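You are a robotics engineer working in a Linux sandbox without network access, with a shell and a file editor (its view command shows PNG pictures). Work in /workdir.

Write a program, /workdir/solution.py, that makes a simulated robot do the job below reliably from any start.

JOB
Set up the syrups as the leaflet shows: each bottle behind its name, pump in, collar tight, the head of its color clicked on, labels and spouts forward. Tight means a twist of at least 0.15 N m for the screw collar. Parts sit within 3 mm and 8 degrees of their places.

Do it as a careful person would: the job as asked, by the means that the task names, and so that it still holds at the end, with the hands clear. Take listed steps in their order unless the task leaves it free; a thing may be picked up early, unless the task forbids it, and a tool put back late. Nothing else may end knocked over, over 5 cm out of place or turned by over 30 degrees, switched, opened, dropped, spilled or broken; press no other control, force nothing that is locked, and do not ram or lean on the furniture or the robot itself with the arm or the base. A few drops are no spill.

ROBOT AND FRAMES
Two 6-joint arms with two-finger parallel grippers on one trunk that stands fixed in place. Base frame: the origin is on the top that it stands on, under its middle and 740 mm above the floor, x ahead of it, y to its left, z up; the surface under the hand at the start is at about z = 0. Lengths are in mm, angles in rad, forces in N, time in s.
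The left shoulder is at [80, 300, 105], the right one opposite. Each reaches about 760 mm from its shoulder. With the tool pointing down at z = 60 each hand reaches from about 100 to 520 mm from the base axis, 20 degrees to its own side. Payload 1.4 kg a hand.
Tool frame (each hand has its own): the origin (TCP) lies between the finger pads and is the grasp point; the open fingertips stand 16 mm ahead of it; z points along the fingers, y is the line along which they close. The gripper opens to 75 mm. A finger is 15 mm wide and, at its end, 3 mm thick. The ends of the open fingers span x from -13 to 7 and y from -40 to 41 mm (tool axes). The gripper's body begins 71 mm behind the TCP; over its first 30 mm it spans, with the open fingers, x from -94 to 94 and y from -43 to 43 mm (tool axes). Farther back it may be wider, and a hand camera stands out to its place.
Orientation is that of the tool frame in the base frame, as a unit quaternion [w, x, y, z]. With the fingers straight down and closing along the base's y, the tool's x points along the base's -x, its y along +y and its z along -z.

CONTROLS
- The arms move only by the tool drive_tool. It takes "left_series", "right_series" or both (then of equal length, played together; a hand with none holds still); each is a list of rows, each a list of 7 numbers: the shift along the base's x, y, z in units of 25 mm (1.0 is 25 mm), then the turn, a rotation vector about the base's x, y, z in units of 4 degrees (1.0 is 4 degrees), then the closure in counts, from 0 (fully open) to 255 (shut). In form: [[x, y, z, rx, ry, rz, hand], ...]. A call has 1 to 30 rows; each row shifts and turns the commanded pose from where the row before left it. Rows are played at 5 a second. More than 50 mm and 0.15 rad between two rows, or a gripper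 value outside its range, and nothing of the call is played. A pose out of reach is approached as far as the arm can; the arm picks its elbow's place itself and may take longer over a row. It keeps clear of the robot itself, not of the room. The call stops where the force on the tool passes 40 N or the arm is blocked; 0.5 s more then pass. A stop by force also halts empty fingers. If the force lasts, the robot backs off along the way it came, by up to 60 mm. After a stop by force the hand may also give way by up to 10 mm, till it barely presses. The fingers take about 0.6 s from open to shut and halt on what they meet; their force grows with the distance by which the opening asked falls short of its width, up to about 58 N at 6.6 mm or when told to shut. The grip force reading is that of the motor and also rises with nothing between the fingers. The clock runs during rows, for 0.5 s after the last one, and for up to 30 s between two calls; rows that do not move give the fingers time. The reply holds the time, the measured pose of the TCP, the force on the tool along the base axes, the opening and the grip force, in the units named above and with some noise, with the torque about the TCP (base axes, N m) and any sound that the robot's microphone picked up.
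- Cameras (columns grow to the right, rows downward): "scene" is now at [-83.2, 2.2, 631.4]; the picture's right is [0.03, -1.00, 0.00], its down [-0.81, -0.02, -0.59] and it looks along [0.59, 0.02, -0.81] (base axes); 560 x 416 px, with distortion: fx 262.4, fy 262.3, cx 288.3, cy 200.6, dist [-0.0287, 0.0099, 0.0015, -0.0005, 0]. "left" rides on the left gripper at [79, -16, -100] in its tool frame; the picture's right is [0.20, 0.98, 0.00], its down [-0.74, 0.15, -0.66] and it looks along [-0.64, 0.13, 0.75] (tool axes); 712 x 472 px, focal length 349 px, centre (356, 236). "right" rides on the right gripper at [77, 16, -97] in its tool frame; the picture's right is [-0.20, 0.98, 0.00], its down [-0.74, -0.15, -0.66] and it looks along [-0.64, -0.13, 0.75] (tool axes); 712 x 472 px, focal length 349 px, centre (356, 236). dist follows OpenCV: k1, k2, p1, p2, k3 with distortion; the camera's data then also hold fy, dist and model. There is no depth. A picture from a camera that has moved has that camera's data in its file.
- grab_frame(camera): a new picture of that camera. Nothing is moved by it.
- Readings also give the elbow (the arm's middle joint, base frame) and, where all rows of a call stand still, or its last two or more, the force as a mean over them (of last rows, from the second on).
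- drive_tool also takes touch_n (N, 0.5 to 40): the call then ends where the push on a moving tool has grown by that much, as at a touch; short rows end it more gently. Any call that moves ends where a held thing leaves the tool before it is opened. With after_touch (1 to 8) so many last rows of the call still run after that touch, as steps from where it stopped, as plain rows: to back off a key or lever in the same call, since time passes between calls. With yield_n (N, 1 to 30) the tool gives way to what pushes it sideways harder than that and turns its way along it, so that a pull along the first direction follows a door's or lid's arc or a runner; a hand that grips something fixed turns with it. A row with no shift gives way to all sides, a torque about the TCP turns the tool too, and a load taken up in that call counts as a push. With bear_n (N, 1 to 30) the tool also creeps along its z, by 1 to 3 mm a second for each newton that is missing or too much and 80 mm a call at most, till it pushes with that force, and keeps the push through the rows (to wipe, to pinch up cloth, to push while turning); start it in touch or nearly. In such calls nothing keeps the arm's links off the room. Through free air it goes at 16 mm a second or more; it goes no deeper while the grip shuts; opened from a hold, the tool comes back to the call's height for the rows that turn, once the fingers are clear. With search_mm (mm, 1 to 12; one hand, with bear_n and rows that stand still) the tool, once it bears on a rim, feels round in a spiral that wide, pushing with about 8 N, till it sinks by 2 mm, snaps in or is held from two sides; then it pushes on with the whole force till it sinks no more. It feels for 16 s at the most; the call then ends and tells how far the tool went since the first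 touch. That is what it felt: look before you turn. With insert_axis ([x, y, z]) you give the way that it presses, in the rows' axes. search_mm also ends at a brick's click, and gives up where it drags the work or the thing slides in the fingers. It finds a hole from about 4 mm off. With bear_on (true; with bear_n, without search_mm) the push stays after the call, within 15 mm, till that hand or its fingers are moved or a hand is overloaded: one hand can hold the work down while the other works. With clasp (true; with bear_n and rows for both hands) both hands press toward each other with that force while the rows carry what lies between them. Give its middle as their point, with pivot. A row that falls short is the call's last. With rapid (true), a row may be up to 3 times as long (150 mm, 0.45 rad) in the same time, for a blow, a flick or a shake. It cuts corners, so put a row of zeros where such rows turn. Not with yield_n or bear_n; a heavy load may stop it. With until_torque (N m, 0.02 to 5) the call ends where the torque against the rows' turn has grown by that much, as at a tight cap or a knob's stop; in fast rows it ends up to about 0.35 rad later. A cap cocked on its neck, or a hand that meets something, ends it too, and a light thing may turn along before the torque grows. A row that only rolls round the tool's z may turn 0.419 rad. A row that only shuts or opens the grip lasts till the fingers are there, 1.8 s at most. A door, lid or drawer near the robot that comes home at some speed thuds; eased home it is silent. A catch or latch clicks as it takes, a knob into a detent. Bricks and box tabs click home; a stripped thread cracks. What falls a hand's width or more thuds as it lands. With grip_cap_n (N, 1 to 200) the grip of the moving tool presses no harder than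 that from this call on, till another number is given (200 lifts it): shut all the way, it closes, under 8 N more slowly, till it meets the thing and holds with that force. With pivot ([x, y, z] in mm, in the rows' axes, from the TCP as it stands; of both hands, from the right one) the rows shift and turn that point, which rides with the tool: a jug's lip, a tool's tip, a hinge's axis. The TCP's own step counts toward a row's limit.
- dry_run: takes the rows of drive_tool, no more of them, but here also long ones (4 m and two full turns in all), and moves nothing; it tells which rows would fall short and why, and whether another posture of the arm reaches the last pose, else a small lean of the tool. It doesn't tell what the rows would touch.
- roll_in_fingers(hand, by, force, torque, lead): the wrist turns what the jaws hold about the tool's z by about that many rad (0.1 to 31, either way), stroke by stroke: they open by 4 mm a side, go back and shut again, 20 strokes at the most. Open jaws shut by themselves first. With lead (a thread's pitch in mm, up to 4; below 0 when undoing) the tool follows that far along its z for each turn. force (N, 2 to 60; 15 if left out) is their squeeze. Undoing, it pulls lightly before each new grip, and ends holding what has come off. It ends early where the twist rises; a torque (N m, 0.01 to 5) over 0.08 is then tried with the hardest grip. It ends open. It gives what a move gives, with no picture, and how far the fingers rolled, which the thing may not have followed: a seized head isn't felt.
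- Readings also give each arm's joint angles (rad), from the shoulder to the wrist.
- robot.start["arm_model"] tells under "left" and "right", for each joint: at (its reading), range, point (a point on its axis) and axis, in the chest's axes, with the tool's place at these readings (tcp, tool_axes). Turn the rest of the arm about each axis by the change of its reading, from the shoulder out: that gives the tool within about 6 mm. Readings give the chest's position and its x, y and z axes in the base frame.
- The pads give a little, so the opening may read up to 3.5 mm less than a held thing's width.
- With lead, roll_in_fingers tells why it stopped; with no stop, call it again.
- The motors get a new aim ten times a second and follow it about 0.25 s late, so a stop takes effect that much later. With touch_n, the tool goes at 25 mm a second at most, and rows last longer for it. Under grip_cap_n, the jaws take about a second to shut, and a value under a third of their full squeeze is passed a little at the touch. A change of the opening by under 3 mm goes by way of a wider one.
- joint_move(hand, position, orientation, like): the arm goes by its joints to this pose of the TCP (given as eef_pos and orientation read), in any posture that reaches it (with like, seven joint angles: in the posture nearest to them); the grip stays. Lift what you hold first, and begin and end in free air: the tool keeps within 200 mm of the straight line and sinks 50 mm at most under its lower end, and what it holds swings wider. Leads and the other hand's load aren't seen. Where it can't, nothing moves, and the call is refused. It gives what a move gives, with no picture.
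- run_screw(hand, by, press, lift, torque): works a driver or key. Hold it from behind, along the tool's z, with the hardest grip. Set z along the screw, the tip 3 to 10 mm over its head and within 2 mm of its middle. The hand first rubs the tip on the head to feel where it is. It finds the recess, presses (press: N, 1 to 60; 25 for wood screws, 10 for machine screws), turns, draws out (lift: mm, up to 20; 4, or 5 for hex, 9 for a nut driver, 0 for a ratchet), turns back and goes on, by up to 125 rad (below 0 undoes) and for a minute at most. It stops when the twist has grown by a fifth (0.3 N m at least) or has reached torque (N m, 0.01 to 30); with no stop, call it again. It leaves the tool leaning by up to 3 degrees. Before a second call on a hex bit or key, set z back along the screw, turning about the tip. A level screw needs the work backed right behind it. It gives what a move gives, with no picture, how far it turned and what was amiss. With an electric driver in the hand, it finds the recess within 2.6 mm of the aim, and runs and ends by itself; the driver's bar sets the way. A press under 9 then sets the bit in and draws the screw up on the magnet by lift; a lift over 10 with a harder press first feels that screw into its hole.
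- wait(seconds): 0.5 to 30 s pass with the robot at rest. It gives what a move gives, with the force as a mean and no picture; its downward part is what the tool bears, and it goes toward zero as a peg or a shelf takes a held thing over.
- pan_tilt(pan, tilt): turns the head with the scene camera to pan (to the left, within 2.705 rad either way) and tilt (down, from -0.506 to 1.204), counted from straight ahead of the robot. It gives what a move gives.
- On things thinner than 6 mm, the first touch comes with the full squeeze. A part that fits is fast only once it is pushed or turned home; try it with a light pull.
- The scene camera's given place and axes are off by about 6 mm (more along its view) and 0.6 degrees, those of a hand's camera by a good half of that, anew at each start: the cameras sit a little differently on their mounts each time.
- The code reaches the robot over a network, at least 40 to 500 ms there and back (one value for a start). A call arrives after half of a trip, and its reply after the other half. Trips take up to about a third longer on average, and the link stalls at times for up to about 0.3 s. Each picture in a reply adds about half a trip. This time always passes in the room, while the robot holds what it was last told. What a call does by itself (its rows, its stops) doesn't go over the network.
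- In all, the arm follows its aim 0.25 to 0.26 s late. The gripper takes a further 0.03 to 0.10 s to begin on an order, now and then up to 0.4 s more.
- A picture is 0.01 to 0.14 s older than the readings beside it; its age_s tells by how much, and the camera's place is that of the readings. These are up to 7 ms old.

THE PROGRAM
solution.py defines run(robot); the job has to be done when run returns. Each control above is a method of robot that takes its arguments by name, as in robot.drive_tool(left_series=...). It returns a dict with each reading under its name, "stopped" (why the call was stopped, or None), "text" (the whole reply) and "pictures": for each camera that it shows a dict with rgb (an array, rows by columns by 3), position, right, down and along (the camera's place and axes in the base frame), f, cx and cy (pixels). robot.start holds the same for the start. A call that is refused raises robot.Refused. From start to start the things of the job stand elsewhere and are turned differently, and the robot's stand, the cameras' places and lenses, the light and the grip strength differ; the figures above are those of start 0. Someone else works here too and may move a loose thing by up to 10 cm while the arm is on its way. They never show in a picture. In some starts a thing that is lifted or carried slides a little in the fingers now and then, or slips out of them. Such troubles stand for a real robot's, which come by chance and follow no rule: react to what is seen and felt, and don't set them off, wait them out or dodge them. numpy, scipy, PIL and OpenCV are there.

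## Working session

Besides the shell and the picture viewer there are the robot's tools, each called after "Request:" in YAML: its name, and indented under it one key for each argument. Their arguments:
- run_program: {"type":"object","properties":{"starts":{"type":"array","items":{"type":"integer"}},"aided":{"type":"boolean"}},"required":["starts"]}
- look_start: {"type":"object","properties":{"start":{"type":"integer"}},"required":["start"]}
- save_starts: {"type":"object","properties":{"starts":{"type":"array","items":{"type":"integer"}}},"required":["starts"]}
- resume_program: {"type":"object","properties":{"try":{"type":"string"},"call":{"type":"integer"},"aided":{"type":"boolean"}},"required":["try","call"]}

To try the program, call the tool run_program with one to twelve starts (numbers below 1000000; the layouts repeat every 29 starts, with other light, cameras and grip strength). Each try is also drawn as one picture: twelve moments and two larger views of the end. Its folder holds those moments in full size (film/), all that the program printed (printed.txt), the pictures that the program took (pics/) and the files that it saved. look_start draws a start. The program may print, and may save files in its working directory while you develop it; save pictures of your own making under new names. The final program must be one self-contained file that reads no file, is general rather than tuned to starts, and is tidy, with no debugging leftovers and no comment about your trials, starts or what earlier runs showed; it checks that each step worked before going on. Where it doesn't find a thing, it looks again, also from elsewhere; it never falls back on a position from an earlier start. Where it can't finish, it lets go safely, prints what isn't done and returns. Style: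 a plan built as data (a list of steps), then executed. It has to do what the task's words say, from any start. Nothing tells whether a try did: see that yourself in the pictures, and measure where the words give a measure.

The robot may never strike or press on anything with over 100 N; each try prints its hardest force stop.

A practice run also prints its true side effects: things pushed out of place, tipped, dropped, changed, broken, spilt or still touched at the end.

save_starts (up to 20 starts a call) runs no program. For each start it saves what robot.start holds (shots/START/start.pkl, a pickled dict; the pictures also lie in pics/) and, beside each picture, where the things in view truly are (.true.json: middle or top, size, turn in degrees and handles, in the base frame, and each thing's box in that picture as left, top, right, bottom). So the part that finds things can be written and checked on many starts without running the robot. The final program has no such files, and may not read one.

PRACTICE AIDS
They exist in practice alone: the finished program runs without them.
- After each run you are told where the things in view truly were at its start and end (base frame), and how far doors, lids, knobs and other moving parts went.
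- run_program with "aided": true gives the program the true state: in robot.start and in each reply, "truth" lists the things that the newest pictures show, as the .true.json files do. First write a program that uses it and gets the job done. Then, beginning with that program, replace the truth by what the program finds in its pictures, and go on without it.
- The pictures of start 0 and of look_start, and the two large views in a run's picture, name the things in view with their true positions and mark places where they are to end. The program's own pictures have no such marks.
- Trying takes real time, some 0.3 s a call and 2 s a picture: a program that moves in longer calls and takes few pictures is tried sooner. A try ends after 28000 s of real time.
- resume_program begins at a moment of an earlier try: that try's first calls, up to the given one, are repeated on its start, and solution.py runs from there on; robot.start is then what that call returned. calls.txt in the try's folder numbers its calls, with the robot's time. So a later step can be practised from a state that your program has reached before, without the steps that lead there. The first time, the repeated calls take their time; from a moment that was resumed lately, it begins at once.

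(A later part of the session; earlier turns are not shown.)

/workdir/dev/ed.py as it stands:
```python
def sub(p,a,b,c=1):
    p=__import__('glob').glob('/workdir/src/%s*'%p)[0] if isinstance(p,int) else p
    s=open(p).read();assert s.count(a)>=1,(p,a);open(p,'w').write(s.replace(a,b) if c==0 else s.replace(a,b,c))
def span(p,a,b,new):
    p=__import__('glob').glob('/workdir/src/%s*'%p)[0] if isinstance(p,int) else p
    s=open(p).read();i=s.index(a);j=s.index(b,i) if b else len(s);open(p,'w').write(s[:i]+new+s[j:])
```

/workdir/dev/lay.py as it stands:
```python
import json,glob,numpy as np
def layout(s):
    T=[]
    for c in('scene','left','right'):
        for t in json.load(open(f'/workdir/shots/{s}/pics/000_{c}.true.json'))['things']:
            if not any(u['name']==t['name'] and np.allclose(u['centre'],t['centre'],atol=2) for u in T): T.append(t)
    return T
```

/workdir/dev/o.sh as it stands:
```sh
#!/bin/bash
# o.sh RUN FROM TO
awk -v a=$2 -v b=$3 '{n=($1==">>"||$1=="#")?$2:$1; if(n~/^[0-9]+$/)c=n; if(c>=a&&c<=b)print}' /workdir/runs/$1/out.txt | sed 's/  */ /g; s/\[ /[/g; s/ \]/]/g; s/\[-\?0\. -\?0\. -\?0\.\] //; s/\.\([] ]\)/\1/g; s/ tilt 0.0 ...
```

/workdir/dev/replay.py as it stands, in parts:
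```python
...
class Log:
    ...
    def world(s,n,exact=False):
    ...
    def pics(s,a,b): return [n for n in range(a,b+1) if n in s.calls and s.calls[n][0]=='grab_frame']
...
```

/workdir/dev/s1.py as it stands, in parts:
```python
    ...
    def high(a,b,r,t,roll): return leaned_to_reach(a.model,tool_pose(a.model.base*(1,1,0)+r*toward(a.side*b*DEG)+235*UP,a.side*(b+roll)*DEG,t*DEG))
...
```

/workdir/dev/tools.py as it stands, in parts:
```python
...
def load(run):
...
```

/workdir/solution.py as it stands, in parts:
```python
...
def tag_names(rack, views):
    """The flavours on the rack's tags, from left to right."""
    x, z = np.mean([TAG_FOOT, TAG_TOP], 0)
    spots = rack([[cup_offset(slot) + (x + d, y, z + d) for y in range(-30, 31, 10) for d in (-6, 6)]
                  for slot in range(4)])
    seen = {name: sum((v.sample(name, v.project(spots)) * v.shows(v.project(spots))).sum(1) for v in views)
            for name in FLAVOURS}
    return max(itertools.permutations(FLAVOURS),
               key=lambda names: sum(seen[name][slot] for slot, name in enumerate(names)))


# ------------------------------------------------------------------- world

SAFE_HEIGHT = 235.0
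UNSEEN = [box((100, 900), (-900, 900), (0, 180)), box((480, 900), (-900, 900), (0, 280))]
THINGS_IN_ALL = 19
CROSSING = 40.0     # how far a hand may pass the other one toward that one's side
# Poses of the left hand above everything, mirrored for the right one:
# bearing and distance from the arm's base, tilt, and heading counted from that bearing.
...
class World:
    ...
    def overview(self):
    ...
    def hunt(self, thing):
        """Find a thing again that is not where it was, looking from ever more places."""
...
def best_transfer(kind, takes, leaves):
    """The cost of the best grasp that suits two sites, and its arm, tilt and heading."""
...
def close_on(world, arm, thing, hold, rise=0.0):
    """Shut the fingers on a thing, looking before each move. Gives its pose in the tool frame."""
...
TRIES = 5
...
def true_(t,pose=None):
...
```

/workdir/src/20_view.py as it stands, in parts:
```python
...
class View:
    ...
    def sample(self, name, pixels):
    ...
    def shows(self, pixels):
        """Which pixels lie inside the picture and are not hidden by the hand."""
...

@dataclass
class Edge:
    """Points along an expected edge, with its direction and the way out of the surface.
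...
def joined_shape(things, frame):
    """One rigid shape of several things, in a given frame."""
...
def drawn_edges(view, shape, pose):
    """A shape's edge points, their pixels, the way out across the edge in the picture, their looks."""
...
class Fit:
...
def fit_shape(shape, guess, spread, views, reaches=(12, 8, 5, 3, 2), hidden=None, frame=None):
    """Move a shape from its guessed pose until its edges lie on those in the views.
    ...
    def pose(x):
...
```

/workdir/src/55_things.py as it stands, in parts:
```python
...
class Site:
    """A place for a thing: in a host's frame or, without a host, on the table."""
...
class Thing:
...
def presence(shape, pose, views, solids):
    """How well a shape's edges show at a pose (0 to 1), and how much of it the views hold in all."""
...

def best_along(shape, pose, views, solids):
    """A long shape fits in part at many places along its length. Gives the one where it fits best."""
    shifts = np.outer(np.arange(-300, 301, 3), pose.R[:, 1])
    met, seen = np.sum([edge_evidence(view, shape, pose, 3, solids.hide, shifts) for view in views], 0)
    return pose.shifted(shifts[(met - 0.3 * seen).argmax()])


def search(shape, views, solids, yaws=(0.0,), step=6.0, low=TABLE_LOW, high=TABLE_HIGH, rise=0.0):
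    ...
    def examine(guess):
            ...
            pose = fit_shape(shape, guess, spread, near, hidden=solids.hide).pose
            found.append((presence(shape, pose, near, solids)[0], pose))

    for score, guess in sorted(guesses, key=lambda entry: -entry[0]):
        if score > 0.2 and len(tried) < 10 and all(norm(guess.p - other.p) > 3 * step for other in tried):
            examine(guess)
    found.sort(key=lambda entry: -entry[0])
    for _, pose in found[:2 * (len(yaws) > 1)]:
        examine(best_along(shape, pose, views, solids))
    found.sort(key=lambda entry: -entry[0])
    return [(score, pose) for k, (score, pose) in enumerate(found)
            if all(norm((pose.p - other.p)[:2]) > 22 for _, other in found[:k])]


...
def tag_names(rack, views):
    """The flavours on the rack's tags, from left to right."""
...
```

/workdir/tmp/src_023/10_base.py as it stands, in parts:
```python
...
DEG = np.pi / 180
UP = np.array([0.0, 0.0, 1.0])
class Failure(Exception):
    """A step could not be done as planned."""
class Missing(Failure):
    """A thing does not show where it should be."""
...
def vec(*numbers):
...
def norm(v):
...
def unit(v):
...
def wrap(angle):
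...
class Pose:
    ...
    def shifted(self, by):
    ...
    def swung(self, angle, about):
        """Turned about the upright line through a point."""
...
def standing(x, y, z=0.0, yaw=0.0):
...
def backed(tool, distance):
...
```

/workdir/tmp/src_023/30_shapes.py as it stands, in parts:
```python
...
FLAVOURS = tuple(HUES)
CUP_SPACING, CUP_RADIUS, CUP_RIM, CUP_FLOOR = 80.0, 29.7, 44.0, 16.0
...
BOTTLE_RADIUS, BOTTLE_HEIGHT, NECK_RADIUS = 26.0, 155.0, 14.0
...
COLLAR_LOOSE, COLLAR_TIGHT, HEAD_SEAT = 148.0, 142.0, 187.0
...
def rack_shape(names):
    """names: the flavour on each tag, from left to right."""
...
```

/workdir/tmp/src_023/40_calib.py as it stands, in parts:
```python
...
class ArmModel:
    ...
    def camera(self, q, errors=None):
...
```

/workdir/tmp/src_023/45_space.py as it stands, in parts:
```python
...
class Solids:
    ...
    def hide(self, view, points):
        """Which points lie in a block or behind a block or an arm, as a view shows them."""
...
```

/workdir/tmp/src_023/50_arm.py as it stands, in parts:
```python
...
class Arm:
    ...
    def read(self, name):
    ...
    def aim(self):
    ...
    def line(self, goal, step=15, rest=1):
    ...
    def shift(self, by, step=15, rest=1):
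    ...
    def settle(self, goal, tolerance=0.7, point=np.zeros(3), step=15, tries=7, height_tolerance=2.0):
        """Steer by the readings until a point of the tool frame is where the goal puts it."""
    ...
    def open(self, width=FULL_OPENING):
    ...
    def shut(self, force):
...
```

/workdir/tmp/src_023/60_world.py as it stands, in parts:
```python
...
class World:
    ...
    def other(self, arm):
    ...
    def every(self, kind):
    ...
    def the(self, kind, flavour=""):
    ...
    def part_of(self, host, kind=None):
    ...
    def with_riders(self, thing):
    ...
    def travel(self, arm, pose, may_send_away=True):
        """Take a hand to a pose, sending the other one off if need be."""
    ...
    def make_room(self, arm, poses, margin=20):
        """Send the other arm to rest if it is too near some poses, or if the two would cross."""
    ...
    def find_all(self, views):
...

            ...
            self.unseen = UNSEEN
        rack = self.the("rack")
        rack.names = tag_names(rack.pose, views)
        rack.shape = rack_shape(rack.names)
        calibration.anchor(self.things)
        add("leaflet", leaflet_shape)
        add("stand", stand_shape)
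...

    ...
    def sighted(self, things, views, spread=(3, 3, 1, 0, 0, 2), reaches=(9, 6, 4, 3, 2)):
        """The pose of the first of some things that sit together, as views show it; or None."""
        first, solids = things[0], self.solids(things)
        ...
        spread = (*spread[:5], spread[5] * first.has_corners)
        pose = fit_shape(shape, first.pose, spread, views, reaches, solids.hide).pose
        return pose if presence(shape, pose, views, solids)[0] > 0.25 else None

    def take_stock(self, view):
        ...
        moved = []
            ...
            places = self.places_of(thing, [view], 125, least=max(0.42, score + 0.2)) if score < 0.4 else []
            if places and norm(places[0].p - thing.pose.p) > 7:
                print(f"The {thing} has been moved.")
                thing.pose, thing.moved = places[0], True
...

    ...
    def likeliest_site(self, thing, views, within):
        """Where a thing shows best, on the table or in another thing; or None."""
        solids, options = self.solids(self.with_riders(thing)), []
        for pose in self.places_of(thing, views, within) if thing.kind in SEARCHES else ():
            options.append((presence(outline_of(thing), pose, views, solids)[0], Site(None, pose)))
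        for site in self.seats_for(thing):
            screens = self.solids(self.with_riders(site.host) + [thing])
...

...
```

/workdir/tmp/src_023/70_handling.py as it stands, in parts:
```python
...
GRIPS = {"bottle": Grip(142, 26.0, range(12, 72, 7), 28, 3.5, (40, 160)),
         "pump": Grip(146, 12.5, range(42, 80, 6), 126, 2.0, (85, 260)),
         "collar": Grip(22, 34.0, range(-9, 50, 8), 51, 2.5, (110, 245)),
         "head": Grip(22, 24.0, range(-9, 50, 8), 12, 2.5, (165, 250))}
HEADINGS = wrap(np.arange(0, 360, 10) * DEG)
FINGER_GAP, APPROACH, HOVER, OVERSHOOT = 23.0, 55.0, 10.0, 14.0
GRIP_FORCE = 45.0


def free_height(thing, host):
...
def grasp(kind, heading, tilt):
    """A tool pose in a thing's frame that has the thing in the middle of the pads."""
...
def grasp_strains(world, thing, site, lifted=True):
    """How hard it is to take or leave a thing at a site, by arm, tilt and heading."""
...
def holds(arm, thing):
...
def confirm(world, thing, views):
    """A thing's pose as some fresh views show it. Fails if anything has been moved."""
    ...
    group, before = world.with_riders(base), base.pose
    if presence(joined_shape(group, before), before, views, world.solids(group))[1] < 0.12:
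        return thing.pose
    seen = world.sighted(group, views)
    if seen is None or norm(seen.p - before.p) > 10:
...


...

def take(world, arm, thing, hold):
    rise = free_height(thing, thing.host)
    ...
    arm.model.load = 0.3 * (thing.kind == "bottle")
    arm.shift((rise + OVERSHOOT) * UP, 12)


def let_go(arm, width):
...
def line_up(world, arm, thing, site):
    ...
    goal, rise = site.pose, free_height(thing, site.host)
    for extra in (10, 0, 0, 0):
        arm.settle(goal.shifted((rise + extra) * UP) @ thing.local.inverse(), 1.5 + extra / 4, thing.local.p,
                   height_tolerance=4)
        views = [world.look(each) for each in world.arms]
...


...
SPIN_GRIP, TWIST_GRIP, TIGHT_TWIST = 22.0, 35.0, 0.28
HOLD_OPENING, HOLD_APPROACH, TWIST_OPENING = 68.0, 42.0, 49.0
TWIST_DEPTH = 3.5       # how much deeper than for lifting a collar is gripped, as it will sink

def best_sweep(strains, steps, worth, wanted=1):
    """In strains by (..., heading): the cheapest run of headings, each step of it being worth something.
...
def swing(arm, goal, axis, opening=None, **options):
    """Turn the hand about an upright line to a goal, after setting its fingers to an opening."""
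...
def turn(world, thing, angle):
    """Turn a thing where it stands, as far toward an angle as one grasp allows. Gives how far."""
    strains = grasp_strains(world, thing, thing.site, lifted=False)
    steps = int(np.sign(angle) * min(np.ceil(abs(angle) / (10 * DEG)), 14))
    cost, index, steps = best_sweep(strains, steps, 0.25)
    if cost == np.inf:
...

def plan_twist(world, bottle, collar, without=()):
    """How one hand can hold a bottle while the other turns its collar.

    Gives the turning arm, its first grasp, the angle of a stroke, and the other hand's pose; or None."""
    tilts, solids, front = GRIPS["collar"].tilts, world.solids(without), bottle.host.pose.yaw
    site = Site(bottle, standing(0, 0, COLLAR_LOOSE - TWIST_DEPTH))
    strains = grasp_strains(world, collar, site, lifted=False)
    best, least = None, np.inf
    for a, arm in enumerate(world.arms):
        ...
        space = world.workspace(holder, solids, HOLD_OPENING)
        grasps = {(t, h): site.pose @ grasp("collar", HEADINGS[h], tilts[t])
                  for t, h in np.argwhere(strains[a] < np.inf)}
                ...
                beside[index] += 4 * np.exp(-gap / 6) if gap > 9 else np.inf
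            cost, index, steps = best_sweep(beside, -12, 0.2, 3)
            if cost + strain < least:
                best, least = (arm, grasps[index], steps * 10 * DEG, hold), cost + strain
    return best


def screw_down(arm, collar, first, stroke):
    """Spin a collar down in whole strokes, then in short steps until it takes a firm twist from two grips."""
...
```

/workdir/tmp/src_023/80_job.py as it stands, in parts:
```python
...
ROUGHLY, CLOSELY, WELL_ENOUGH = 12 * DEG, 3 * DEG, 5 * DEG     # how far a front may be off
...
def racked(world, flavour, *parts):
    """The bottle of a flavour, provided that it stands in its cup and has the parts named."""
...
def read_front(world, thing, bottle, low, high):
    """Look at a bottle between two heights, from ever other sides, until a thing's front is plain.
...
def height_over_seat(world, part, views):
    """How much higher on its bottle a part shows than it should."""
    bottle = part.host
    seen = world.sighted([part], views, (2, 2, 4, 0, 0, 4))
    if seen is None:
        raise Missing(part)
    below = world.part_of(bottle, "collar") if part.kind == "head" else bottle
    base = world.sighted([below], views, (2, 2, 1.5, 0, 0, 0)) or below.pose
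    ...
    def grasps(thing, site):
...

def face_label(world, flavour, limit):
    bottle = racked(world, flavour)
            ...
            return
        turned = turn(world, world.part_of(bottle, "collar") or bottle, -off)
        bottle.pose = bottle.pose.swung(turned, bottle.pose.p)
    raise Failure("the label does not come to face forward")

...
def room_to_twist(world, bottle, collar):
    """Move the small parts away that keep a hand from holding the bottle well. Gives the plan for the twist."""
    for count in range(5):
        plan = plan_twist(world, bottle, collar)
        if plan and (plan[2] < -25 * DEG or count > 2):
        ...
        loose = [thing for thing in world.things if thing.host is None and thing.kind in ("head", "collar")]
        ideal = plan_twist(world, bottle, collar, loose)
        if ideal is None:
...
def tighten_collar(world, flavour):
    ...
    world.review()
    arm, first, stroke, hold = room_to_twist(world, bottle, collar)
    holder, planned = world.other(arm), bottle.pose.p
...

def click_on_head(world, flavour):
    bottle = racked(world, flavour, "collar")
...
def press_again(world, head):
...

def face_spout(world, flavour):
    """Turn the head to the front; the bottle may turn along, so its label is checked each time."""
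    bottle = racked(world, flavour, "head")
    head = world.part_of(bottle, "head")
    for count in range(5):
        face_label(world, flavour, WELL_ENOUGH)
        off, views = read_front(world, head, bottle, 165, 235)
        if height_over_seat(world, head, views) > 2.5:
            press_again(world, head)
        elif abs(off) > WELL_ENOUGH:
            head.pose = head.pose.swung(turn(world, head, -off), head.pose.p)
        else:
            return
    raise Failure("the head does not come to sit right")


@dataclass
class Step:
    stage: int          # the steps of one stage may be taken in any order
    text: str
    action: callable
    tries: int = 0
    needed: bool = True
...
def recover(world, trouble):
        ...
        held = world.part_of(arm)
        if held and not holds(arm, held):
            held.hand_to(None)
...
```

```bash
cd /workdir; for r in runs/02[23]*; do echo -n "${r:5} $(grep -c 'site \[0. 0. 0.\]' $r/out.txt); "; done; echo; python - <<'E'
exec(open('dev/ed.py').read())
sub(55,'''def best_along(shape, pose, views, solids):
    """A long shape fits in part at many places along its length. Gives the one where it fits best."""
    shifts = np.outer(np.arange(-300, 301, 3), pose.R[:, 1])
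''','''def likeness(shape, pose, views, solids):
    """The share of a shape's outline in sight that has the right colour inside, whatever lies behind it."""
    values = []
    for view in views:
        points, pixels, across, looks = drawn_edges(view, shape, pose)
        inner = pixels - across * np.maximum(2.5 * view.focal[0] / norm(points - view.camera.p), 2.0)[:, None]
        seen = view.shows(inner) & ~solids.hide(view, points)
        for look in set(looks[seen]) - {"any", "ridge"}:
            values += list(view.sample(look.split()[0], inner[seen & (looks == look)]))
    return sum(values) / (len(values) + 3)


def best_along(shape, pose, views, solids, low, high):
    """A long shape fits in part at many places along its length. Gives the one where it fits best."""
    shifts = np.outer(np.clip(np.arange(-300, 301, 3), low[1] - pose.p[1], high[1] - pose.p[1]), pose.R[:, 1])
''')
sub(55,'examine(best_along(shape, pose, views, solids))','examine(best_along(shape, pose, views, solids, low, high))')
E
cat > tmp/mg.py <<'E'
exec(open('/workdir/dev/replay.py').read())
R=[]
def ev(w,group,V,tag,spread=(3,3,1,0,0,2)):
    first,solids=group[0],w.solids(group);shape=joined_shape(group,first.pose);out=[]
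    for d in ((0,0,0),(45,0,0),(0,45,0),(-30,-35,0)):
        f=fit_shape(shape,first.pose.shifted(vec(*d)),(*spread[:5],spread[5]*first.has_corners),V,(9,6,4,3,2),solids.hide)
        out.append([*presence(shape,f.pose,V,solids),likeness(shape,f.pose,V,solids),f.support,norm(f.pose.p-first.pose.p-vec(*d))])
    R.append((tag,np.array(out)))
for d in sorted(glob.glob('/workdir/runs/02[23]*'))[int(sys.argv[1])::2]:
    run=d.split('/')[-1]
    if '62' in run: continue
    L=Log(run);prev=''
    for l in open(d+'/out.txt'):
        m=re.match(r'\s+(\d+) (confirm|over seat) (.*?) [-\[\d]',l);c=re.match(r'\s+(\d+) close_on (.*?) (left|right) \[([^\]]*)',l)
        if c: at=np.array(c[4].split(),float)
        if l.startswith('>>'): fl=[f for f in FLAVOURS if f in l];step=l
        if l.startswith('Could not screw') and 'not where' in l: m=(0,int(prev.split()[0])+ (9 if 'confirm' in prev else 6),'confirm' if 'bottle is' in l else 'over seat',fl[0]+' bottle' if 'bottle is' in l else 'collar')
        prev=l
        if not m: continue
        n=int(m[1]);w=L.world(n if m[2]=='over seat' else n-1);kind=m[3].split()[-1];P=L.pics(n-6,n);n=P[-1]
        V=[L.view(w,k) for k in P if k>=n-(1 if 'turn' not in step and 'see' not in step and 'bring' not in step else 3) and L.calls[k][1]['camera']!='scene']
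        if not V: continue
        if m[2]=='over seat':
            t=w.part_of(w.the('bottle',fl[0]),kind)
            if t and 'screw' in step: t.local=standing(0,0,COLLAR_TIGHT)
            if t: ev(w,[t],V,(run,n,'seat '+kind+('T' if 'screw' in step else '')),(2,2,4,0,0,4))
        else:
            t=w.the(kind,m[3].split()[0]) if ' ' in m[3] else min(w.every(kind),key=lambda t:norm((t.pose.p-at)[:2]))
            base=t.host if t.host and kind!='bottle' else t
            if isinstance(base,Thing): ev(w,w.with_riders(base),V,(run,n,'conf '+base.kind+('T' if 'screw' in step else 'R' if base.host else '')))
pickle.dump(R,open('/workdir/tmp/mg%s.pk'%sys.argv[1],'wb'))
E
export OMP_NUM_THREADS=1; time (python tmp/mg.py 0 2>&1 | tail -3 & python tmp/mg.py 1 2>&1 | tail -3; wait)
cat > tmp/q.py <<'E'
import pickle,numpy as np
np.set_printoptions(precision=2,suppress=True,linewidth=200)
R=sum([pickle.load(open('/workdir/tmp/mg%d.pk'%i,'rb')) for i in (0,1)],[])
for k in sorted({t[2] for t,_ in R}):
    A=np.array([a for t,a in R if t[2]==k]);N=A[:,1:].reshape(-1,5);N=N[N[:,1]>.12]
    print(k,len(A),'pres',np.percentile(A[:,0,0],[0,2,10,50]),'like',np.percentile(A[:,0,2],[0,2,10,50]),'neg pres',np.percentile(N[:,0],[50,90,98]),'like',np.percentile(N[:,2],[50,90,98]),'sup',np.percentile(A[:,0,3],[0,2,10]),np.percentile(N[:,3],[50,90,98]))
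    for t,a in [(t,a) for t,a in R if t[2]==k and a[0,0]<.27 and a[0,1]>.12][:5]: print('    ',t[:2],a[0])
E
python tmp/q.py | head -60
```

```text
022_start20 2; 022_start32 2; 022_start33 0; 022_start36 1; 022_start41 0; 022_start44 0; 022_start48 0; 022_start50 0; 022_start51 0; 022_start56 0; 023_start31 0; 023_start34 0; 023_start35 0; 023_start37 0; 023_start40 1; 023_start45 0; 023_start46 0; 023_start49 0; 023_start53 0; 023_start62 12; 023_start70 0; 023_start85 0; 
conf bottle 253 pres [0.  0.  0.  0.5] like [0.   0.   0.   0.67] neg pres [0.1  0.2  0.26] like [0.06 0.49 0.67] sup [0.   0.   0.01] [0.18 0.37 0.46]
     ('022_start20', 147) [0.06 0.91 0.   0.1  1.46]
     ('022_start20', 214) [0.11 1.   0.   0.13 2.62]
     ('022_start20', 260) [0.03 0.77 0.   0.08 0.59]
     ('022_start33', 109) [0.   1.   0.   0.   0.08]
     ('022_start33', 147) [0.07 0.6  0.   0.15 0.51]
conf bottleR 646 pres [0.08 0.42 0.46 0.53] like [0.03 0.61 0.71 0.81] neg pres [0.16 0.22 0.25] like [0.25 0.37 0.48] sup [0.14 0.5  0.6 ] [0.25 0.33 0.37]
     ('023_start35', 107) [0.08 1.43 0.03 0.14 2.13]
conf bottleT 188 pres [0.04 0.27 0.31 0.37] like [0.09 0.52 0.57 0.67] neg pres [0.13 0.19 0.24] like [0.35 0.58 0.69] sup [0.12 0.44 0.51] [0.22 0.32 0.38]
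     ('023_start40', 977) [0.23 1.38 0.76 0.4  1.57]
     ('022_start56', 909) [0.04 0.58 0.09 0.12 2.61]
     ('023_start34', 848) [0.2  1.4  0.69 0.46 2.89]
conf collar 175 pres [0.   0.33 0.46 0.62] like [0.   0.86 0.93 0.94] neg pres [0.   0.09 0.19] like [0.16 0.46 0.79] sup [0.   0.71 0.83] [0.02 0.16 0.28]
conf head 193 pres [0.   0.   0.01 0.61] like [0.   0.   0.12 0.86] neg pres [0.   0.15 0.34] like [0.   0.54 0.79] sup [0.   0.   0.02] [0.   0.16 0.38]
     ('022_start48', 1057) [0.   0.94 0.18 0.02 0.04]
     ('022_start48', 1059) [0.07 0.66 0.36 0.14 3.11]
     ('023_start35', 1085) [0. 1. 0. 0. 0.]
     ('023_start35', 1087) [0. 1. 0. 0. 0.]
     ('023_start35', 1189) [0.  0.9 0.  0.  0. ]
conf headT 70 pres [0.39 0.49 0.55 0.73] like [0.71 0.73 0.77 0.94] neg pres [0.   0.06 0.13] like [0.   0.23 0.58] sup [0.61 0.66 0.74] [0.   0.05 0.14]
conf stand 180 pres [0.43 0.49 0.54 0.59] like [0. 0. 0. 0.] neg pres [0.2  0.37 0.47] like [0. 0. 0.] sup [0.64 0.67 0.8 ] [0.32 0.52 0.7 ]
seat collar 82 pres [0.58 0.66 0.74 0.82] like [0.91 0.93 0.94 0.95] neg pres [0.06 0.13 0.22] like [0.22 0.39 0.48] sup [0.72 0.78 0.91] [0.1  0.21 0.31]
seat collarT 84 pres [0.18 0.22 0.34 0.58] like [0.61 0.76 0.78 0.87] neg pres [0.05 0.13 0.19] like [0.38 0.75 0.94] sup [0.64 0.68 0.75] [0.1  0.22 0.25]
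     ('023_start31', 880) [0.25 1.46 0.93 0.7  2.3 ]
     ('023_start40', 1036) [0.22 1.48 0.95 0.85 3.66]
     ('023_start40', 1068) [0.18 1.5  0.92 0.85 3.18]
     ('023_start40', 1102) [0.22 1.52 0.94 0.82 3.47]
     ('023_start40', 1135) [0.26 1.52 0.94 0.82 2.16]
seat head 182 pres [0.42 0.49 0.63 0.73] like [0.48 0.68 0.75 0.85] neg pres [0.06 0.13 0.37] like [0.13 0.34 0.45] sup [0.46 0.54 0.66] [0.06 0.13 0.28]
seat pump 83 pres [0.39 0.4  0.43 0.5 ] like [0. 0. 0. 0.] neg pres [0.21 0.27 0.32] like [0. 0. 0.] sup [0.78 0.83 0.87] [0.4  0.6  0.67]
real	8m42.962s
user	14m44.544s
sys	0m5.844s
```

```bash
cd /workdir; python - <<'E'
exec(open('dev/ed.py').read())
sub(60,'''        pose = fit_shape(shape, first.pose, spread, views, reaches, solids.hide).pose
        return pose if presence(shape, pose, views, solids)[0] > 0.25 else None
''','''        if presence(shape, first.pose, views, solids)[1] < 0.12:
            return first.pose
        fit = fit_shape(shape, first.pose, spread, views, reaches, solids.hide)
        plain = presence(shape, fit.pose, views, solids)[0] > 0.25
        return fit.pose if plain or fit.support > 0.38 and likeness(shape, fit.pose, views, solids) > 0.55 else None
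''')
sub(60,'''"""The pose of the first of some things that sit together, as views show it; or None."""''','''"""The pose of the first of some things that sit together, as far as views show it; None if they are gone."""''')
sub(70,'''    if presence(joined_shape(group, before), before, views, world.solids(group))[1] < 0.12:
        return thing.pose
''','')
sub(60,'''            if places and norm(places[0].p - thing.pose.p) > 7:
''','''            shift = places[0].p - thing.pose.p if places else np.zeros(3)
            if norm(shift) > 12 and norm(np.cross(shift, unit(thing.pose.p - view.camera.p))) > 9:
''')
sub(60,'''        solids, options = self.solids(self.with_riders(thing)), []
''','''        solids, options = self.solids(self.with_riders(thing)), []
        if thing.host and thing.kind != "pump" and self.sighted([thing], views):
            options.append((0.5, thing.site))
''')
sub(60,'''        rack = self.the("rack")
        rack.names = tag_names(rack.pose, views)
''','''        rack = self.the("rack")
        rack.pose = max((rack.pose @ standing(0, cups * CUP_SPACING) for cups in range(-3, 4)), key=lambda pose: np.prod(
            presence(rack_shape(tag_names(pose, views)), pose, views, self.solids([rack]))))
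        rack.names = tag_names(rack.pose, views)
''')
# slips
sub(70,'''def take(world, arm, thing, hold):''','''def allow_for_slip(arm, thing):
    """A pump that slips may be caught again by its thin stem. It then hangs lower, so lift it."""
    if thing.kind == "pump" and arm.opening < 9.5 and norm(thing.local(GRIPS["pump"].height * UP)) < 12:
        thing.pose = thing.pose.shifted(-STEM_SLIP * UP)
        arm.shift(STEM_SLIP * UP, 12)


def take(world, arm, thing, hold):''')
sub(70,'''    arm.shift((rise + OVERSHOOT) * UP, 12)
''','''    arm.shift((rise + OVERSHOOT) * UP, 12)
    allow_for_slip(arm, thing)
''')
sub(70,'''    for extra in (10, 0, 0, 0):
''','''    for extra in (10, 0, 0, 0):
        allow_for_slip(arm, thing)
''')
sub(70,'''GRIP_FORCE = 45.0
''','''GRIP_FORCE = 45.0
STEM_SLIP = 23.0
''')
sub(80,'if held and not holds(arm, held):','if held and arm.opening < 3:')
# twisting
sub(70,'''def plan_twist(world, bottle, collar, without=()):
    """How one hand can hold a bottle while the other turns its collar.
''','''def plan_twist(world, part, steps, without=()):
    """How one hand can hold a bottle while the other turns a part on it, by so many steps of ten degrees.
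''')
sub(70,'''    tilts, solids, front = GRIPS["collar"].tilts, world.solids(without), bottle.host.pose.yaw
    site = Site(bottle, standing(0, 0, COLLAR_LOOSE - TWIST_DEPTH))
    strains = grasp_strains(world, collar, site, lifted=False)
''','''    bottle = part.host
    tilts, solids, front = GRIPS[part.kind].tilts, world.solids(without), bottle.host.pose.yaw
    site = Site(bottle, standing(0, 0, COLLAR_LOOSE - TWIST_DEPTH)) if part.kind == "collar" else part.site
    strains = grasp_strains(world, part, site, lifted=False)
''')
sub(70,'site.pose @ grasp("collar", HEADINGS[h], tilts[t])','site.pose @ grasp(part.kind, HEADINGS[h], tilts[t])')
sub(70,'''            cost, index, steps = best_sweep(beside, -12, 0.2, 3)
            if cost + strain < least:
                best, least = (arm, grasps[index], steps * 10 * DEG, hold), cost + strain
    return best


def screw_down(arm, collar, first, stroke):''','''            cost, index, stroke = best_sweep(beside, steps, 0.2, 3)
            if cost + strain < least:
                best, least = (arm, grasps[index], stroke * 10 * DEG, hold), cost + strain
    return best


def twist_on_bottle(world, bottle, plan, work):
    """Hold a bottle with one hand while the other does some work from its first grasp."""
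    arm, first, stroke, hold = plan
    holder, planned = world.other(arm), bottle.pose.p
    world.make_room(holder, [hold])
    holder.open(HOLD_OPENING)
    world.travel(holder, backed(hold, HOLD_APPROACH))
    holder.settle(hold.shifted(confirm(world, bottle, [world.look(holder)]).p - planned), 1.2, step=10)
    if abs(holder.shut(GRIP_FORCE) - 2 * BOTTLE_RADIUS) > 6:
        raise Missing(bottle)
    arm.open(TWIST_OPENING)
    world.travel(arm, backed(first, APPROACH), False)
    seen = world.sighted(world.with_riders(bottle), [world.look(each) for each in world.arms]) or bottle.pose
    first = first.shifted(np.clip(seen.p - planned, -6, 6) * (1, 1, 0))
    arm.settle(first, 1.5, step=12)
    work(arm, first, stroke)
    arm.line(backed(arm.aim, APPROACH), 12)
    world.make_room(holder, [backed(hold, HOLD_APPROACH)], 10)
    holder.open(HOLD_OPENING)
    holder.line(backed(holder.aim, HOLD_APPROACH), 12)


def swivel(head, angle, arm, first, stroke):
    """Turn a head on its stem, as far toward an angle as one stroke goes."""
    angle, axis = np.clip(angle, -abs(stroke), abs(stroke)), head.pose.p
    arm.shut(SPIN_GRIP)
    if not holds(arm, head):
        raise Missing(head)
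    swing(arm, arm.aim.swung(angle, axis), axis)
    arm.settle(first.swung(angle, axis), 3.0, tries=1)
    arm.open(TWIST_OPENING)
    head.pose = head.pose.swung(angle, axis)


def screw_down(collar, arm, first, stroke):''')
sub(70,'''def best_sweep(''','''def steps_for(angle):
    return int(np.sign(angle) * min(np.ceil(abs(angle) / (10 * DEG)), 14))


def best_sweep(''')
sub(70,'''    steps = int(np.sign(angle) * min(np.ceil(abs(angle) / (10 * DEG)), 14))
    cost, index, steps = best_sweep(strains, steps, 0.25)''','''    cost, index, steps = best_sweep(strains, steps_for(angle), 0.25)''')
sub(80,'plan_twist(world, bottle, collar)','plan_twist(world, collar, -12)')
sub(80,'plan_twist(world, bottle, collar, loose)','plan_twist(world, collar, -12, loose)')
span(80,'''    arm, first, stroke, hold = room_to_twist''','''def click_on_head''','''    twist_on_bottle(world, bottle, room_to_twist(world, bottle, collar), partial(screw_down, collar))
    collar.local, bottle.sealed = standing(0, 0, COLLAR_TIGHT), True
    if height_over_seat(world, collar, [world.look(each) for each in world.arms]) > 3:
        raise Failure("the collar stopped short of its seat")


''')
span(80,'''def face_spout''','''@dataclass
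class Step''','''def face_spout(world, flavour):
    """Bring the spout in line with the label, and both to the front."""
    bottle = racked(world, flavour, "collar", "head")
    head = world.part_of(bottle, "head")
    for _ in range(6):
        label, _ = read_front(world, bottle, bottle, 60, 110)
        spout, views = read_front(world, head, bottle, 165, 235)
        apart = wrap(label - spout)
        if height_over_seat(world, head, views) > 2.5:
            press_again(world, head)
        elif max(abs(label), abs(spout)) < WELL_ENOUGH:
            return
        elif abs(apart) < 1.4 * WELL_ENOUGH:
            turn_bottle(world, bottle, apart / 2 - label)
        elif plan := plan_twist(world, head, steps_for(apart)):
            twist_on_bottle(world, bottle, plan, partial(swivel, head, apart))
        else:
            head.pose = head.pose.swung(turn(world, head, apart / 2 - label), head.pose.p)
    raise Failure("the head does not come to sit right")


''')
sub(80,'''        turned = turn(world, world.part_of(bottle, "collar") or bottle, -off)
        bottle.pose = bottle.pose.swung(turned, bottle.pose.p)
''','''        turn_bottle(world, bottle, -off)
''')
sub(80,'''def face_label(''','''def turn_bottle(world, bottle, angle):
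    turned = turn(world, world.part_of(bottle, "collar") or bottle, angle)
    bottle.pose = bottle.pose.swung(turned, bottle.pose.p)


def face_label(''')
E
python --version; cat dev/mk.py; grep '^>>' runs/023_start85/out.txt | tail -6; dev/o.sh 023_start85 1215 1246 | grep 'lemon\|press\|lower'| cut -c1-150 | tail -12
```

```text
Python 3.13.15
import sys,glob,pickle,base64,zlib
src=''.join(open(f).read() for f in sorted(glob.glob('/workdir/src/*.py')))
if sys.argv[1:]!=['final']:
    src+='\n'+open('/workdir/dev/spy.py').read()+open('/workdir/dev/full.py').read()
    src+='BUILT=%d\n'%__import__('time').time()
    if len(sys.argv)>2:
        exec(open('/workdir/dev/tools.py').read())
        S=[r for n,k,r in load(sys.argv[1]) if n=='state' and r['call']==int(sys.argv[2])][-1]
        src+='RESUME=%r\nSTEPS=%s\n'%(base64.b64encode(zlib.compress(pickle.dumps(S))),sys.argv[3] if len(sys.argv)>3 else 99)
open('/workdir/solution.py','w').write(src)
>> 1145 t=2315 cpu=266 wall=5512 click the raspberry head on
>> 1189 t=2395 cpu=273 wall=5687 see that the lavender spout and label face forward
>> 1197 t=2411 cpu=276 wall=5707 see that the mint spout and label face forward
>> 1204 t=2425 cpu=279 wall=5727 see that the raspberry spout and label face forward
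>> 1211 t=2440 cpu=283 wall=5748 see that the lemon spout and label face forward
>> 1384 t=2825 cpu=318 wall=6272 see that the lemon spout and label face forward
 1215 confirm lemon bottle [-0.4 0.1 0.4] [err [-13.3 -2.6 -0.1] yaw -2/-1]
 1215 front lemon bottle -0.0 doubt 1 [err [-12.9 -2.8 -0.5] yaw -0/-1]
 1219 confirm lemon bottle [-0.2 0 0] [err [-13 -2.7 -0.5] yaw -0/-1]
 1219 front lemon head -8.9 doubt 3 [err [-13.7 -1.6 1] tilt 0.0/2.0 yaw -9/-8]
 1219 over seat lemon head -0.4 [err [-13.7 -1.6 1] tilt 0.0/2.0 yaw -9/-8]
 1219 close_on lemon head left [368 78 225] h-19 t39
 1222 confirm lemon head [-2.5 -0.7 0.7] [err [-16.2 -2.3 1.7] tilt 0.0/2.0 yaw -9/-8]
 1224 confirm lemon head [0 0.6 -0.3] [err [-13.7 -1 0.7] tilt 0.0/2.0 yaw -9/-8]
 1234 confirm lemon bottle [1.3 1.1 0.3] [err [-12.6 -2.7 -0.2] yaw -0/8]
 1234 front lemon bottle 8.5 doubt 2 [err [-13.9 -3.8 -0.5] yaw 9/8]
```

```bash
cd /workdir; python - <<'E'
exec(open('dev/ed.py').read())
span(60,'''        rack.pose = max((rack.pose @''','''        rack.names = tag_names''','''        rack.pose = whole_rack(rack.pose, views, self.solids([rack]))
''')
sub(55,'''               key=lambda names: sum(seen[name][slot] for slot, name in enumerate(names)))
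''','''               key=lambda names: sum(seen[name][slot] for slot, name in enumerate(names)))


def whole_rack(pose, views, solids):
    """The rack's pose, moved by whole cups to where most of it shows with four different tags."""
    def shown(pose):
        return np.prod(presence(rack_shape(tag_names(pose, views)), pose, views, solids))

    return max((pose @ standing(0, cups * CUP_SPACING) for cups in range(-3, 4)), key=shown)
''')
E
cat > dev/extra.py <<'E'

plan0,seat0,run1=make_plan,seat_site,run
def run(robot):
    global make_plan,seat_site
    k=int(abs(robot.start['pictures']['scene']['position'][0])*100)%4
    fl=FLAVOURS[k];off=(25,-12,-30,14)[k]*DEG
    def seat_site(b,kind): return seat0(b,kind).turned(off*(kind=='head'))
    def drop(w,kind,i,rise):
        t=[t for t in w.every(kind) if t.host is None][i];s=grasp_strains(w,t,t.site);c,a,h=best_transfer(kind,s,s);A=w.arms[a]
        close_on(w,A,t,h,rise);A.shift(rise*UP);A.open(GRIPS[kind].width+7);A.line(backed(A.aim,55),12);A.open(60)
        w.overview();print('DROP',t,rise,true_(t));w.hunt(t)
    def make_plan(): return [s for s in plan0() if fl in s.text]+[Step(20+j,'drop %s %d'%(kind,i),partial(drop,kind=kind,i=i,rise=r),tries=TRIES-1) for j,(kind,i,r) in enumerate([('head',2,20),('head',1,35),('head',0,50),('collar',1,35),('collar',0,55)])]
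    run1(robot)
E
python dev/mk.py; cat dev/mockall.sh; dev/mockall.sh 3 10 | tail -8 | cut -c1-200; python dev/mk.py; cat dev/extra.py >> solution.py
```

```text
#!/bin/bash
cd /workdir; printf '%s\n' "$@" | xargs -P2 -I{} sh -c 'OMP_NUM_THREADS=1 python -u dev/mock.py {} > tmp/mock/{}.txt 2>&1'
for n in "$@"; do grep -h -E "Could|ROUTE|Error" tmp/mock/$n.txt | head -4 | sed 's/  */ /g' | cut -c1-190; echo "$(grep -h START tmp/mock/$n.txt) takes $(grep -c ' take ' tmp/mock/$n.txt) noaim $(grep -c 'aim .* False' tmp/mock/$n.txt) strokes $(grep -o 'stroke -[0-9]*' tmp/mock/$n.txt | cut -d- -f2 | xargs)"; done
AttributeError: 'NoneType' object has no attribute 'camera'
Could not screw the mint collar tight: 'NoneType' object has no attribute 'camera'.
START 3 clock 911 calls 431 pics 199 cpu 93 takes 13 noaim 0 strokes 
AttributeError: 'NoneType' object has no attribute 'camera'
Could not screw the lavender collar tight: 'NoneType' object has no attribute 'camera'.
AttributeError: 'NoneType' object has no attribute 'camera'
Could not screw the mint collar tight: 'NoneType' object has no attribute 'camera'.
START 10 clock 744 calls 346 pics 179 cpu 82 takes 12 noaim 1 strokes 
```

```bash
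cd /workdir; grep -n 'screw_down\|confirm\|World\.' dev/mock.py | cut -c1-220; sed -n '/def screw_down/,+6p' dev/mock.py | cut -c1-200
```

```text
56:    World.survey=survey;World.look=World.overview=look;World.take_stock=lambda *a:[];World.follow_nudges=lambda *a:None;World.find_front=lambda *a:0
63:    if 'take0' not in g: g['take0']=take;g['let_go0']=let_go;g['aim0']=World.aim_camera
69:    World.aim_camera=aim
80:    g.update(confirm=lambda w,t,v:t.pose,measure_hold=lambda *a:None,measure_site=lambda w,s,v:s.pose,lower=lower,press_home=lambda *a:True,holds=lambda *a:True,height_over_seat=lambda *a:0,screw_down=screw,take=take_
```

Request:
run_program:
  starts: [10,18,23,62]
  aided: true

```text
start 10: the program ran to its end; ended at 850 s after 474 calls; force stops 0; side effects: none; picture: runs/024_start10/film.png
truly, at the start (base frame, mm): lemon syrup bottle middle [463.0, 418.0, 78.0], turned -70.0 degrees; syrup pump middle [553.0, -292.0, 94.0], turned -82.0 degrees; raspberry syrup bottle middle [444.0, 290.0, 78.0], turned -98.0 degrees; syrup pump middle [559.0, -341.0, 94.0], turned -82.0 degrees; mint syrup bottle middle [496.0, 174.0, 78.0], turned -97.0 degrees; syrup pump middle [566.0, -391.0, 94.0], turned -82.0 degrees; lavender syrup bottle middle [376.0, 194.0, 78.0], turned -74.0 degrees; syrup pump middle [573.0, -440.0, 94.0], turned -82.0 degrees; screw collar middle [341.0, -260.0, 10.0], turned -64.0 degrees; pump head middle [241.0, -42.0, 12.0], turned -136.0 degrees; screw collar middle [456.0, -289.0, 10.0], turned -67.0 degrees; pump head middle [272.0, 147.0, 12.0], turned -171.0 degrees; screw collar middle [345.0, -331.0, 10.0], turned -100.0 degrees; pump head middle [252.0, -150.0, 12.0], turned -125.0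 degrees; pump head middle [264.0, 73.0, 12.0], turned 159.0 degrees; drying stand middle [563.0, -366.0, 68.0], turned -82.0 degrees
truly, at the end (base frame, mm): lemon syrup bottle middle [463.0, 418.0, 78.0], turned -70.0 degrees; syrup pump middle [384.0, -78.0, 130.0], turned -47.0 degrees; raspberry syrup bottle middle [444.0, 290.0, 78.0], turned -98.0 degrees; syrup pump middle [559.0, -341.0, 94.0], turned -82.0 degrees; mint syrup bottle middle [384.0, -79.0, 94.0], turned -89.0 degrees; syrup pump middle [566.0, -391.0, 94.0], turned -82.0 degrees; lavender syrup bottle middle [376.0, 194.0, 78.0], turned -74.0 degrees; syrup pump middle [573.0, -440.0, 94.0], turned -82.0 degrees; screw collar middle [347.0, -259.0, 10.0], turned -64.0 degrees; pump head middle [239.0, -40.0, 12.0], turned -136.0 degrees; screw collar middle [456.0, -289.0, 10.0], turned -67.0 degrees; pump head middle [322.0, 182.0, 9.0], turned 51.0 degrees; screw collar middle [384.0, -79.0, 168.0], turned -63.0 degrees; pump head middle [370.0, -78.0, 216.0], turned -90.0 degrees; screw collar middle [252.0, -456.0, 10.0], turned -124.0 degrees; pump head middle [289.0, 34.0, 9.0], turned 11.0 degrees
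All four syrups are set up.

start 18: the program ran to its end; ended at 951 s after 498 calls; force stops 0; side effects: none; picture: runs/024_start18/film.png
truly, at the start (base frame, mm): lemon syrup bottle middle [517.0, 368.0, 78.0], turned -73.0 degrees; syrup pump middle [525.0, -297.0, 94.0], turned -83.0 degrees; raspberry syrup bottle middle [485.0, 280.0, 78.0], turned -110.0 degrees; syrup pump middle [531.0, -346.0, 94.0], turned -83.0 degrees; mint syrup bottle middle [475.0, 106.0, 78.0], turned -102.0 degrees; syrup pump middle [538.0, -396.0, 94.0], turned -83.0 degrees; lavender syrup bottle middle [326.0, 187.0, 78.0], turned -98.0 degrees; syrup pump middle [544.0, -445.0, 94.0], turned -83.0 degrees; screw collar middle [316.0, -258.0, 10.0], turned -108.0 degrees; pump head middle [241.0, -120.0, 12.0], turned -102.0 degrees; screw collar middle [333.0, -323.0, 10.0], turned 144.0 degrees; pump head middle [258.0, 113.0, 12.0], turned 99.0 degrees; screw collar middle [434.0, -398.0, 10.0], turned 173.0 degrees; pump head middle [233.0, -228.0, 12.0], turned 4.0 degrees; screw collar middle [403.0, -319.0, 10.0], turned -77.0 degrees; pump head middle [236.0, -7.0, 12.0], turned -49.0 degrees
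truly, at the end (base frame, mm): lemon syrup bottle middle [517.0, 368.0, 78.0], turned -73.0 degrees; syrup pump middle [385.0, -80.0, 130.0], turned -44.0 degrees; raspberry syrup bottle middle [485.0, 280.0, 78.0], turned -110.0 degrees; syrup pump middle [531.0, -346.0, 94.0], turned -83.0 degrees; mint syrup bottle middle [385.0, -80.0, 94.0], turned -89.0 degrees; syrup pump middle [538.0, -396.0, 94.0], turned -83.0 degrees; lavender syrup bottle middle [326.0, 187.0, 78.0], turned -98.0 degrees; syrup pump middle [544.0, -445.0, 94.0], turned -83.0 degrees; screw collar middle [316.0, -258.0, 10.0], turned -108.0 degrees; pump head middle [224.0, -141.0, 9.0], turned -57.0 degrees; screw collar middle [380.0, -243.0, 10.0], turned 149.0 degrees; pump head middle [257.0, 115.0, 12.0], turned 102.0 degrees; screw collar middle [385.0, -80.0, 168.0], turned -164.0 degrees; pump head middle [371.0, -79.0, 215.0], turned -92.0 degrees; screw collar middle [404.0, -320.0, 10.0], turned -77.0 degrees; pump head middle [238.0, -6.0, 12.0], turned -49.0 degrees
The collar has been moved.
Could not click the mint head on: things have been moved.
All four syrups are set up.

start 23: the program ran to its end; ended at 739 s after 437 calls; force stops 0; side effects: none; picture: runs/024_start23/film.png
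truly, at the start (base frame, mm): lemon syrup bottle middle [545.0, 329.0, 78.0], turned 164.0 degrees; syrup pump middle [447.0, -312.0, 94.0], turned -77.0 degrees; raspberry syrup bottle middle [356.0, 267.0, 78.0], turned -120.0 degrees; syrup pump middle [457.0, -361.0, 94.0], turned -77.0 degrees; mint syrup bottle middle [438.0, 193.0, 78.0], turned -76.0 degrees; syrup pump middle [469.0, -409.0, 94.0], turned -77.0 degrees; lavender syrup bottle middle [243.0, 209.0, 78.0], turned -117.0 degrees; syrup pump middle [480.0, -458.0, 94.0], turned -77.0 degrees; screw collar middle [441.0, -165.0, 10.0], turned -2.0 degrees; pump head middle [190.0, -89.0, 12.0], turned -88.0 degrees; screw collar middle [236.0, -284.0, 10.0], turned -125.0 degrees; pump head middle [324.0, 184.0, 12.0], turned 108.0 degrees; screw collar middle [303.0, -335.0, 10.0], turned -59.0 degrees; pump head middle [185.0, -171.0, 12.0], turned -64.0 degrees; screw collar middle [212.0, -349.0, 10.0], turned -86.0 degrees; pump head middle [212.0, 34.0, 12.0], turned -127.0 degrees
truly, at the end (base frame, mm): lemon syrup bottle middle [335.0, 79.0, 94.0], turned -90.0 degrees; syrup pump middle [334.0, 79.0, 130.0], turned -31.0 degrees; raspberry syrup bottle middle [356.0, 267.0, 78.0], turned -120.0 degrees; syrup pump middle [458.0, -361.0, 94.0], turned -77.0 degrees; mint syrup bottle middle [438.0, 193.0, 78.0], turned -76.0 degrees; syrup pump middle [469.0, -409.0, 94.0], turned -77.0 degrees; lavender syrup bottle middle [242.0, 210.0, 78.0], turned -118.0 degrees; syrup pump middle [480.0, -458.0, 94.0], turned -77.0 degrees; screw collar middle [335.0, 79.0, 168.0], turned -7.0 degrees; pump head middle [320.0, 79.0, 214.0], turned -90.0 degrees; screw collar middle [234.0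, -281.0, 10.0], turned -124.0 degrees; pump head middle [324.0, 184.0, 12.0], turned 108.0 degrees; screw collar middle [303.0, -333.0, 10.0], turned -58.0 degrees; pump head middle [226.0, -200.0, 9.0], turned 89.0 degrees; screw collar middle [212.0, -349.0, 10.0], turned -86.0 degrees; pump head middle [212.0, 33.0, 12.0], turned -128.0 degrees
Could not drop head 0: a pose is out of the left arm's reach.
The stand has shifted.
The stand has shifted.
Not done: drop head 0.

start 62: the program ran to its end; ended at 728 s after 438 calls; force stops 0; side effects: none; picture: runs/024_start62/film.png
truly, at the start (base frame, mm): lemon syrup bottle middle [347.0, 466.0, 78.0], turned 166.0 degrees; syrup pump middle [471.0, -207.0, 94.0], turned -109.0 degrees; raspberry syrup bottle middle [447.0, 383.0, 78.0], turned -69.0 degrees; syrup pump middle [455.0, -254.0, 94.0], turned -109.0 degrees; mint syrup bottle middle [396.0, 239.0, 78.0], turned -84.0 degrees; syrup pump middle [438.0, -301.0, 94.0], turned -109.0 degrees; lavender syrup bottle middle [229.0, 313.0, 78.0], turned -60.0 degrees; syrup pump middle [422.0, -349.0, 94.0], turned -109.0 degrees; screw collar middle [371.0, -50.0, 10.0], turned -106.0 degrees; pump head middle [130.0, 15.0, 12.0], turned -100.0 degrees; screw collar middle [270.0, -231.0, 10.0], turned -108.0 degrees; pump head middle [160.0, 186.0, 12.0], turned -125.0 degrees; screw collar middle [233.0, -300.0, 10.0], turned -73.0 degrees; pump head middle [132.0, -90.0, 12.0], turned -89.0 degrees; screw collar middle [330.0, -282.0, 10.0], turned 2.0 degrees; pump head middle [158.0, 80.0, 12.0], turned -85.0 degrees
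truly, at the end (base frame, mm): lemon syrup bottle middle [347.0, 466.0, 78.0], turned 166.0 degrees; syrup pump middle [471.0, -207.0, 94.0], turned -109.0 degrees; raspberry syrup bottle middle [447.0, 383.0, 78.0], turned -69.0 degrees; syrup pump middle [455.0, -254.0, 94.0], turned -109.0 degrees; mint syrup bottle middle [284.0, 19.0, 94.0], turned -91.0 degrees; syrup pump middle [439.0, -301.0, 94.0], turned -109.0 degrees; lavender syrup bottle middle [229.0, 313.0, 78.0], turned -60.0 degrees; syrup pump middle [284.0, 19.0, 130.0], turned -40.0 degrees; screw collar middle [284.0, 19.0, 168.0], turned -116.0 degrees; pump head middle [140.0, -73.0, 12.0], turned 169.0 degrees; screw collar middle [270.0, -231.0, 10.0], turned -108.0 degrees; pump head middle [161.0, 188.0, 12.0], turned -125.0 degrees; screw collar middle [234.0, -300.0, 10.0], turned -72.0 degrees; pump head middle [270.0, 20.0, 215.0], turned -92.0 degrees; screw collar middle [330.0, -282.0, 10.0], turned 2.0 degrees; pump head middle [159.0, 85.0, 12.0], turned -91.0 degrees
All four syrups are set up.
```

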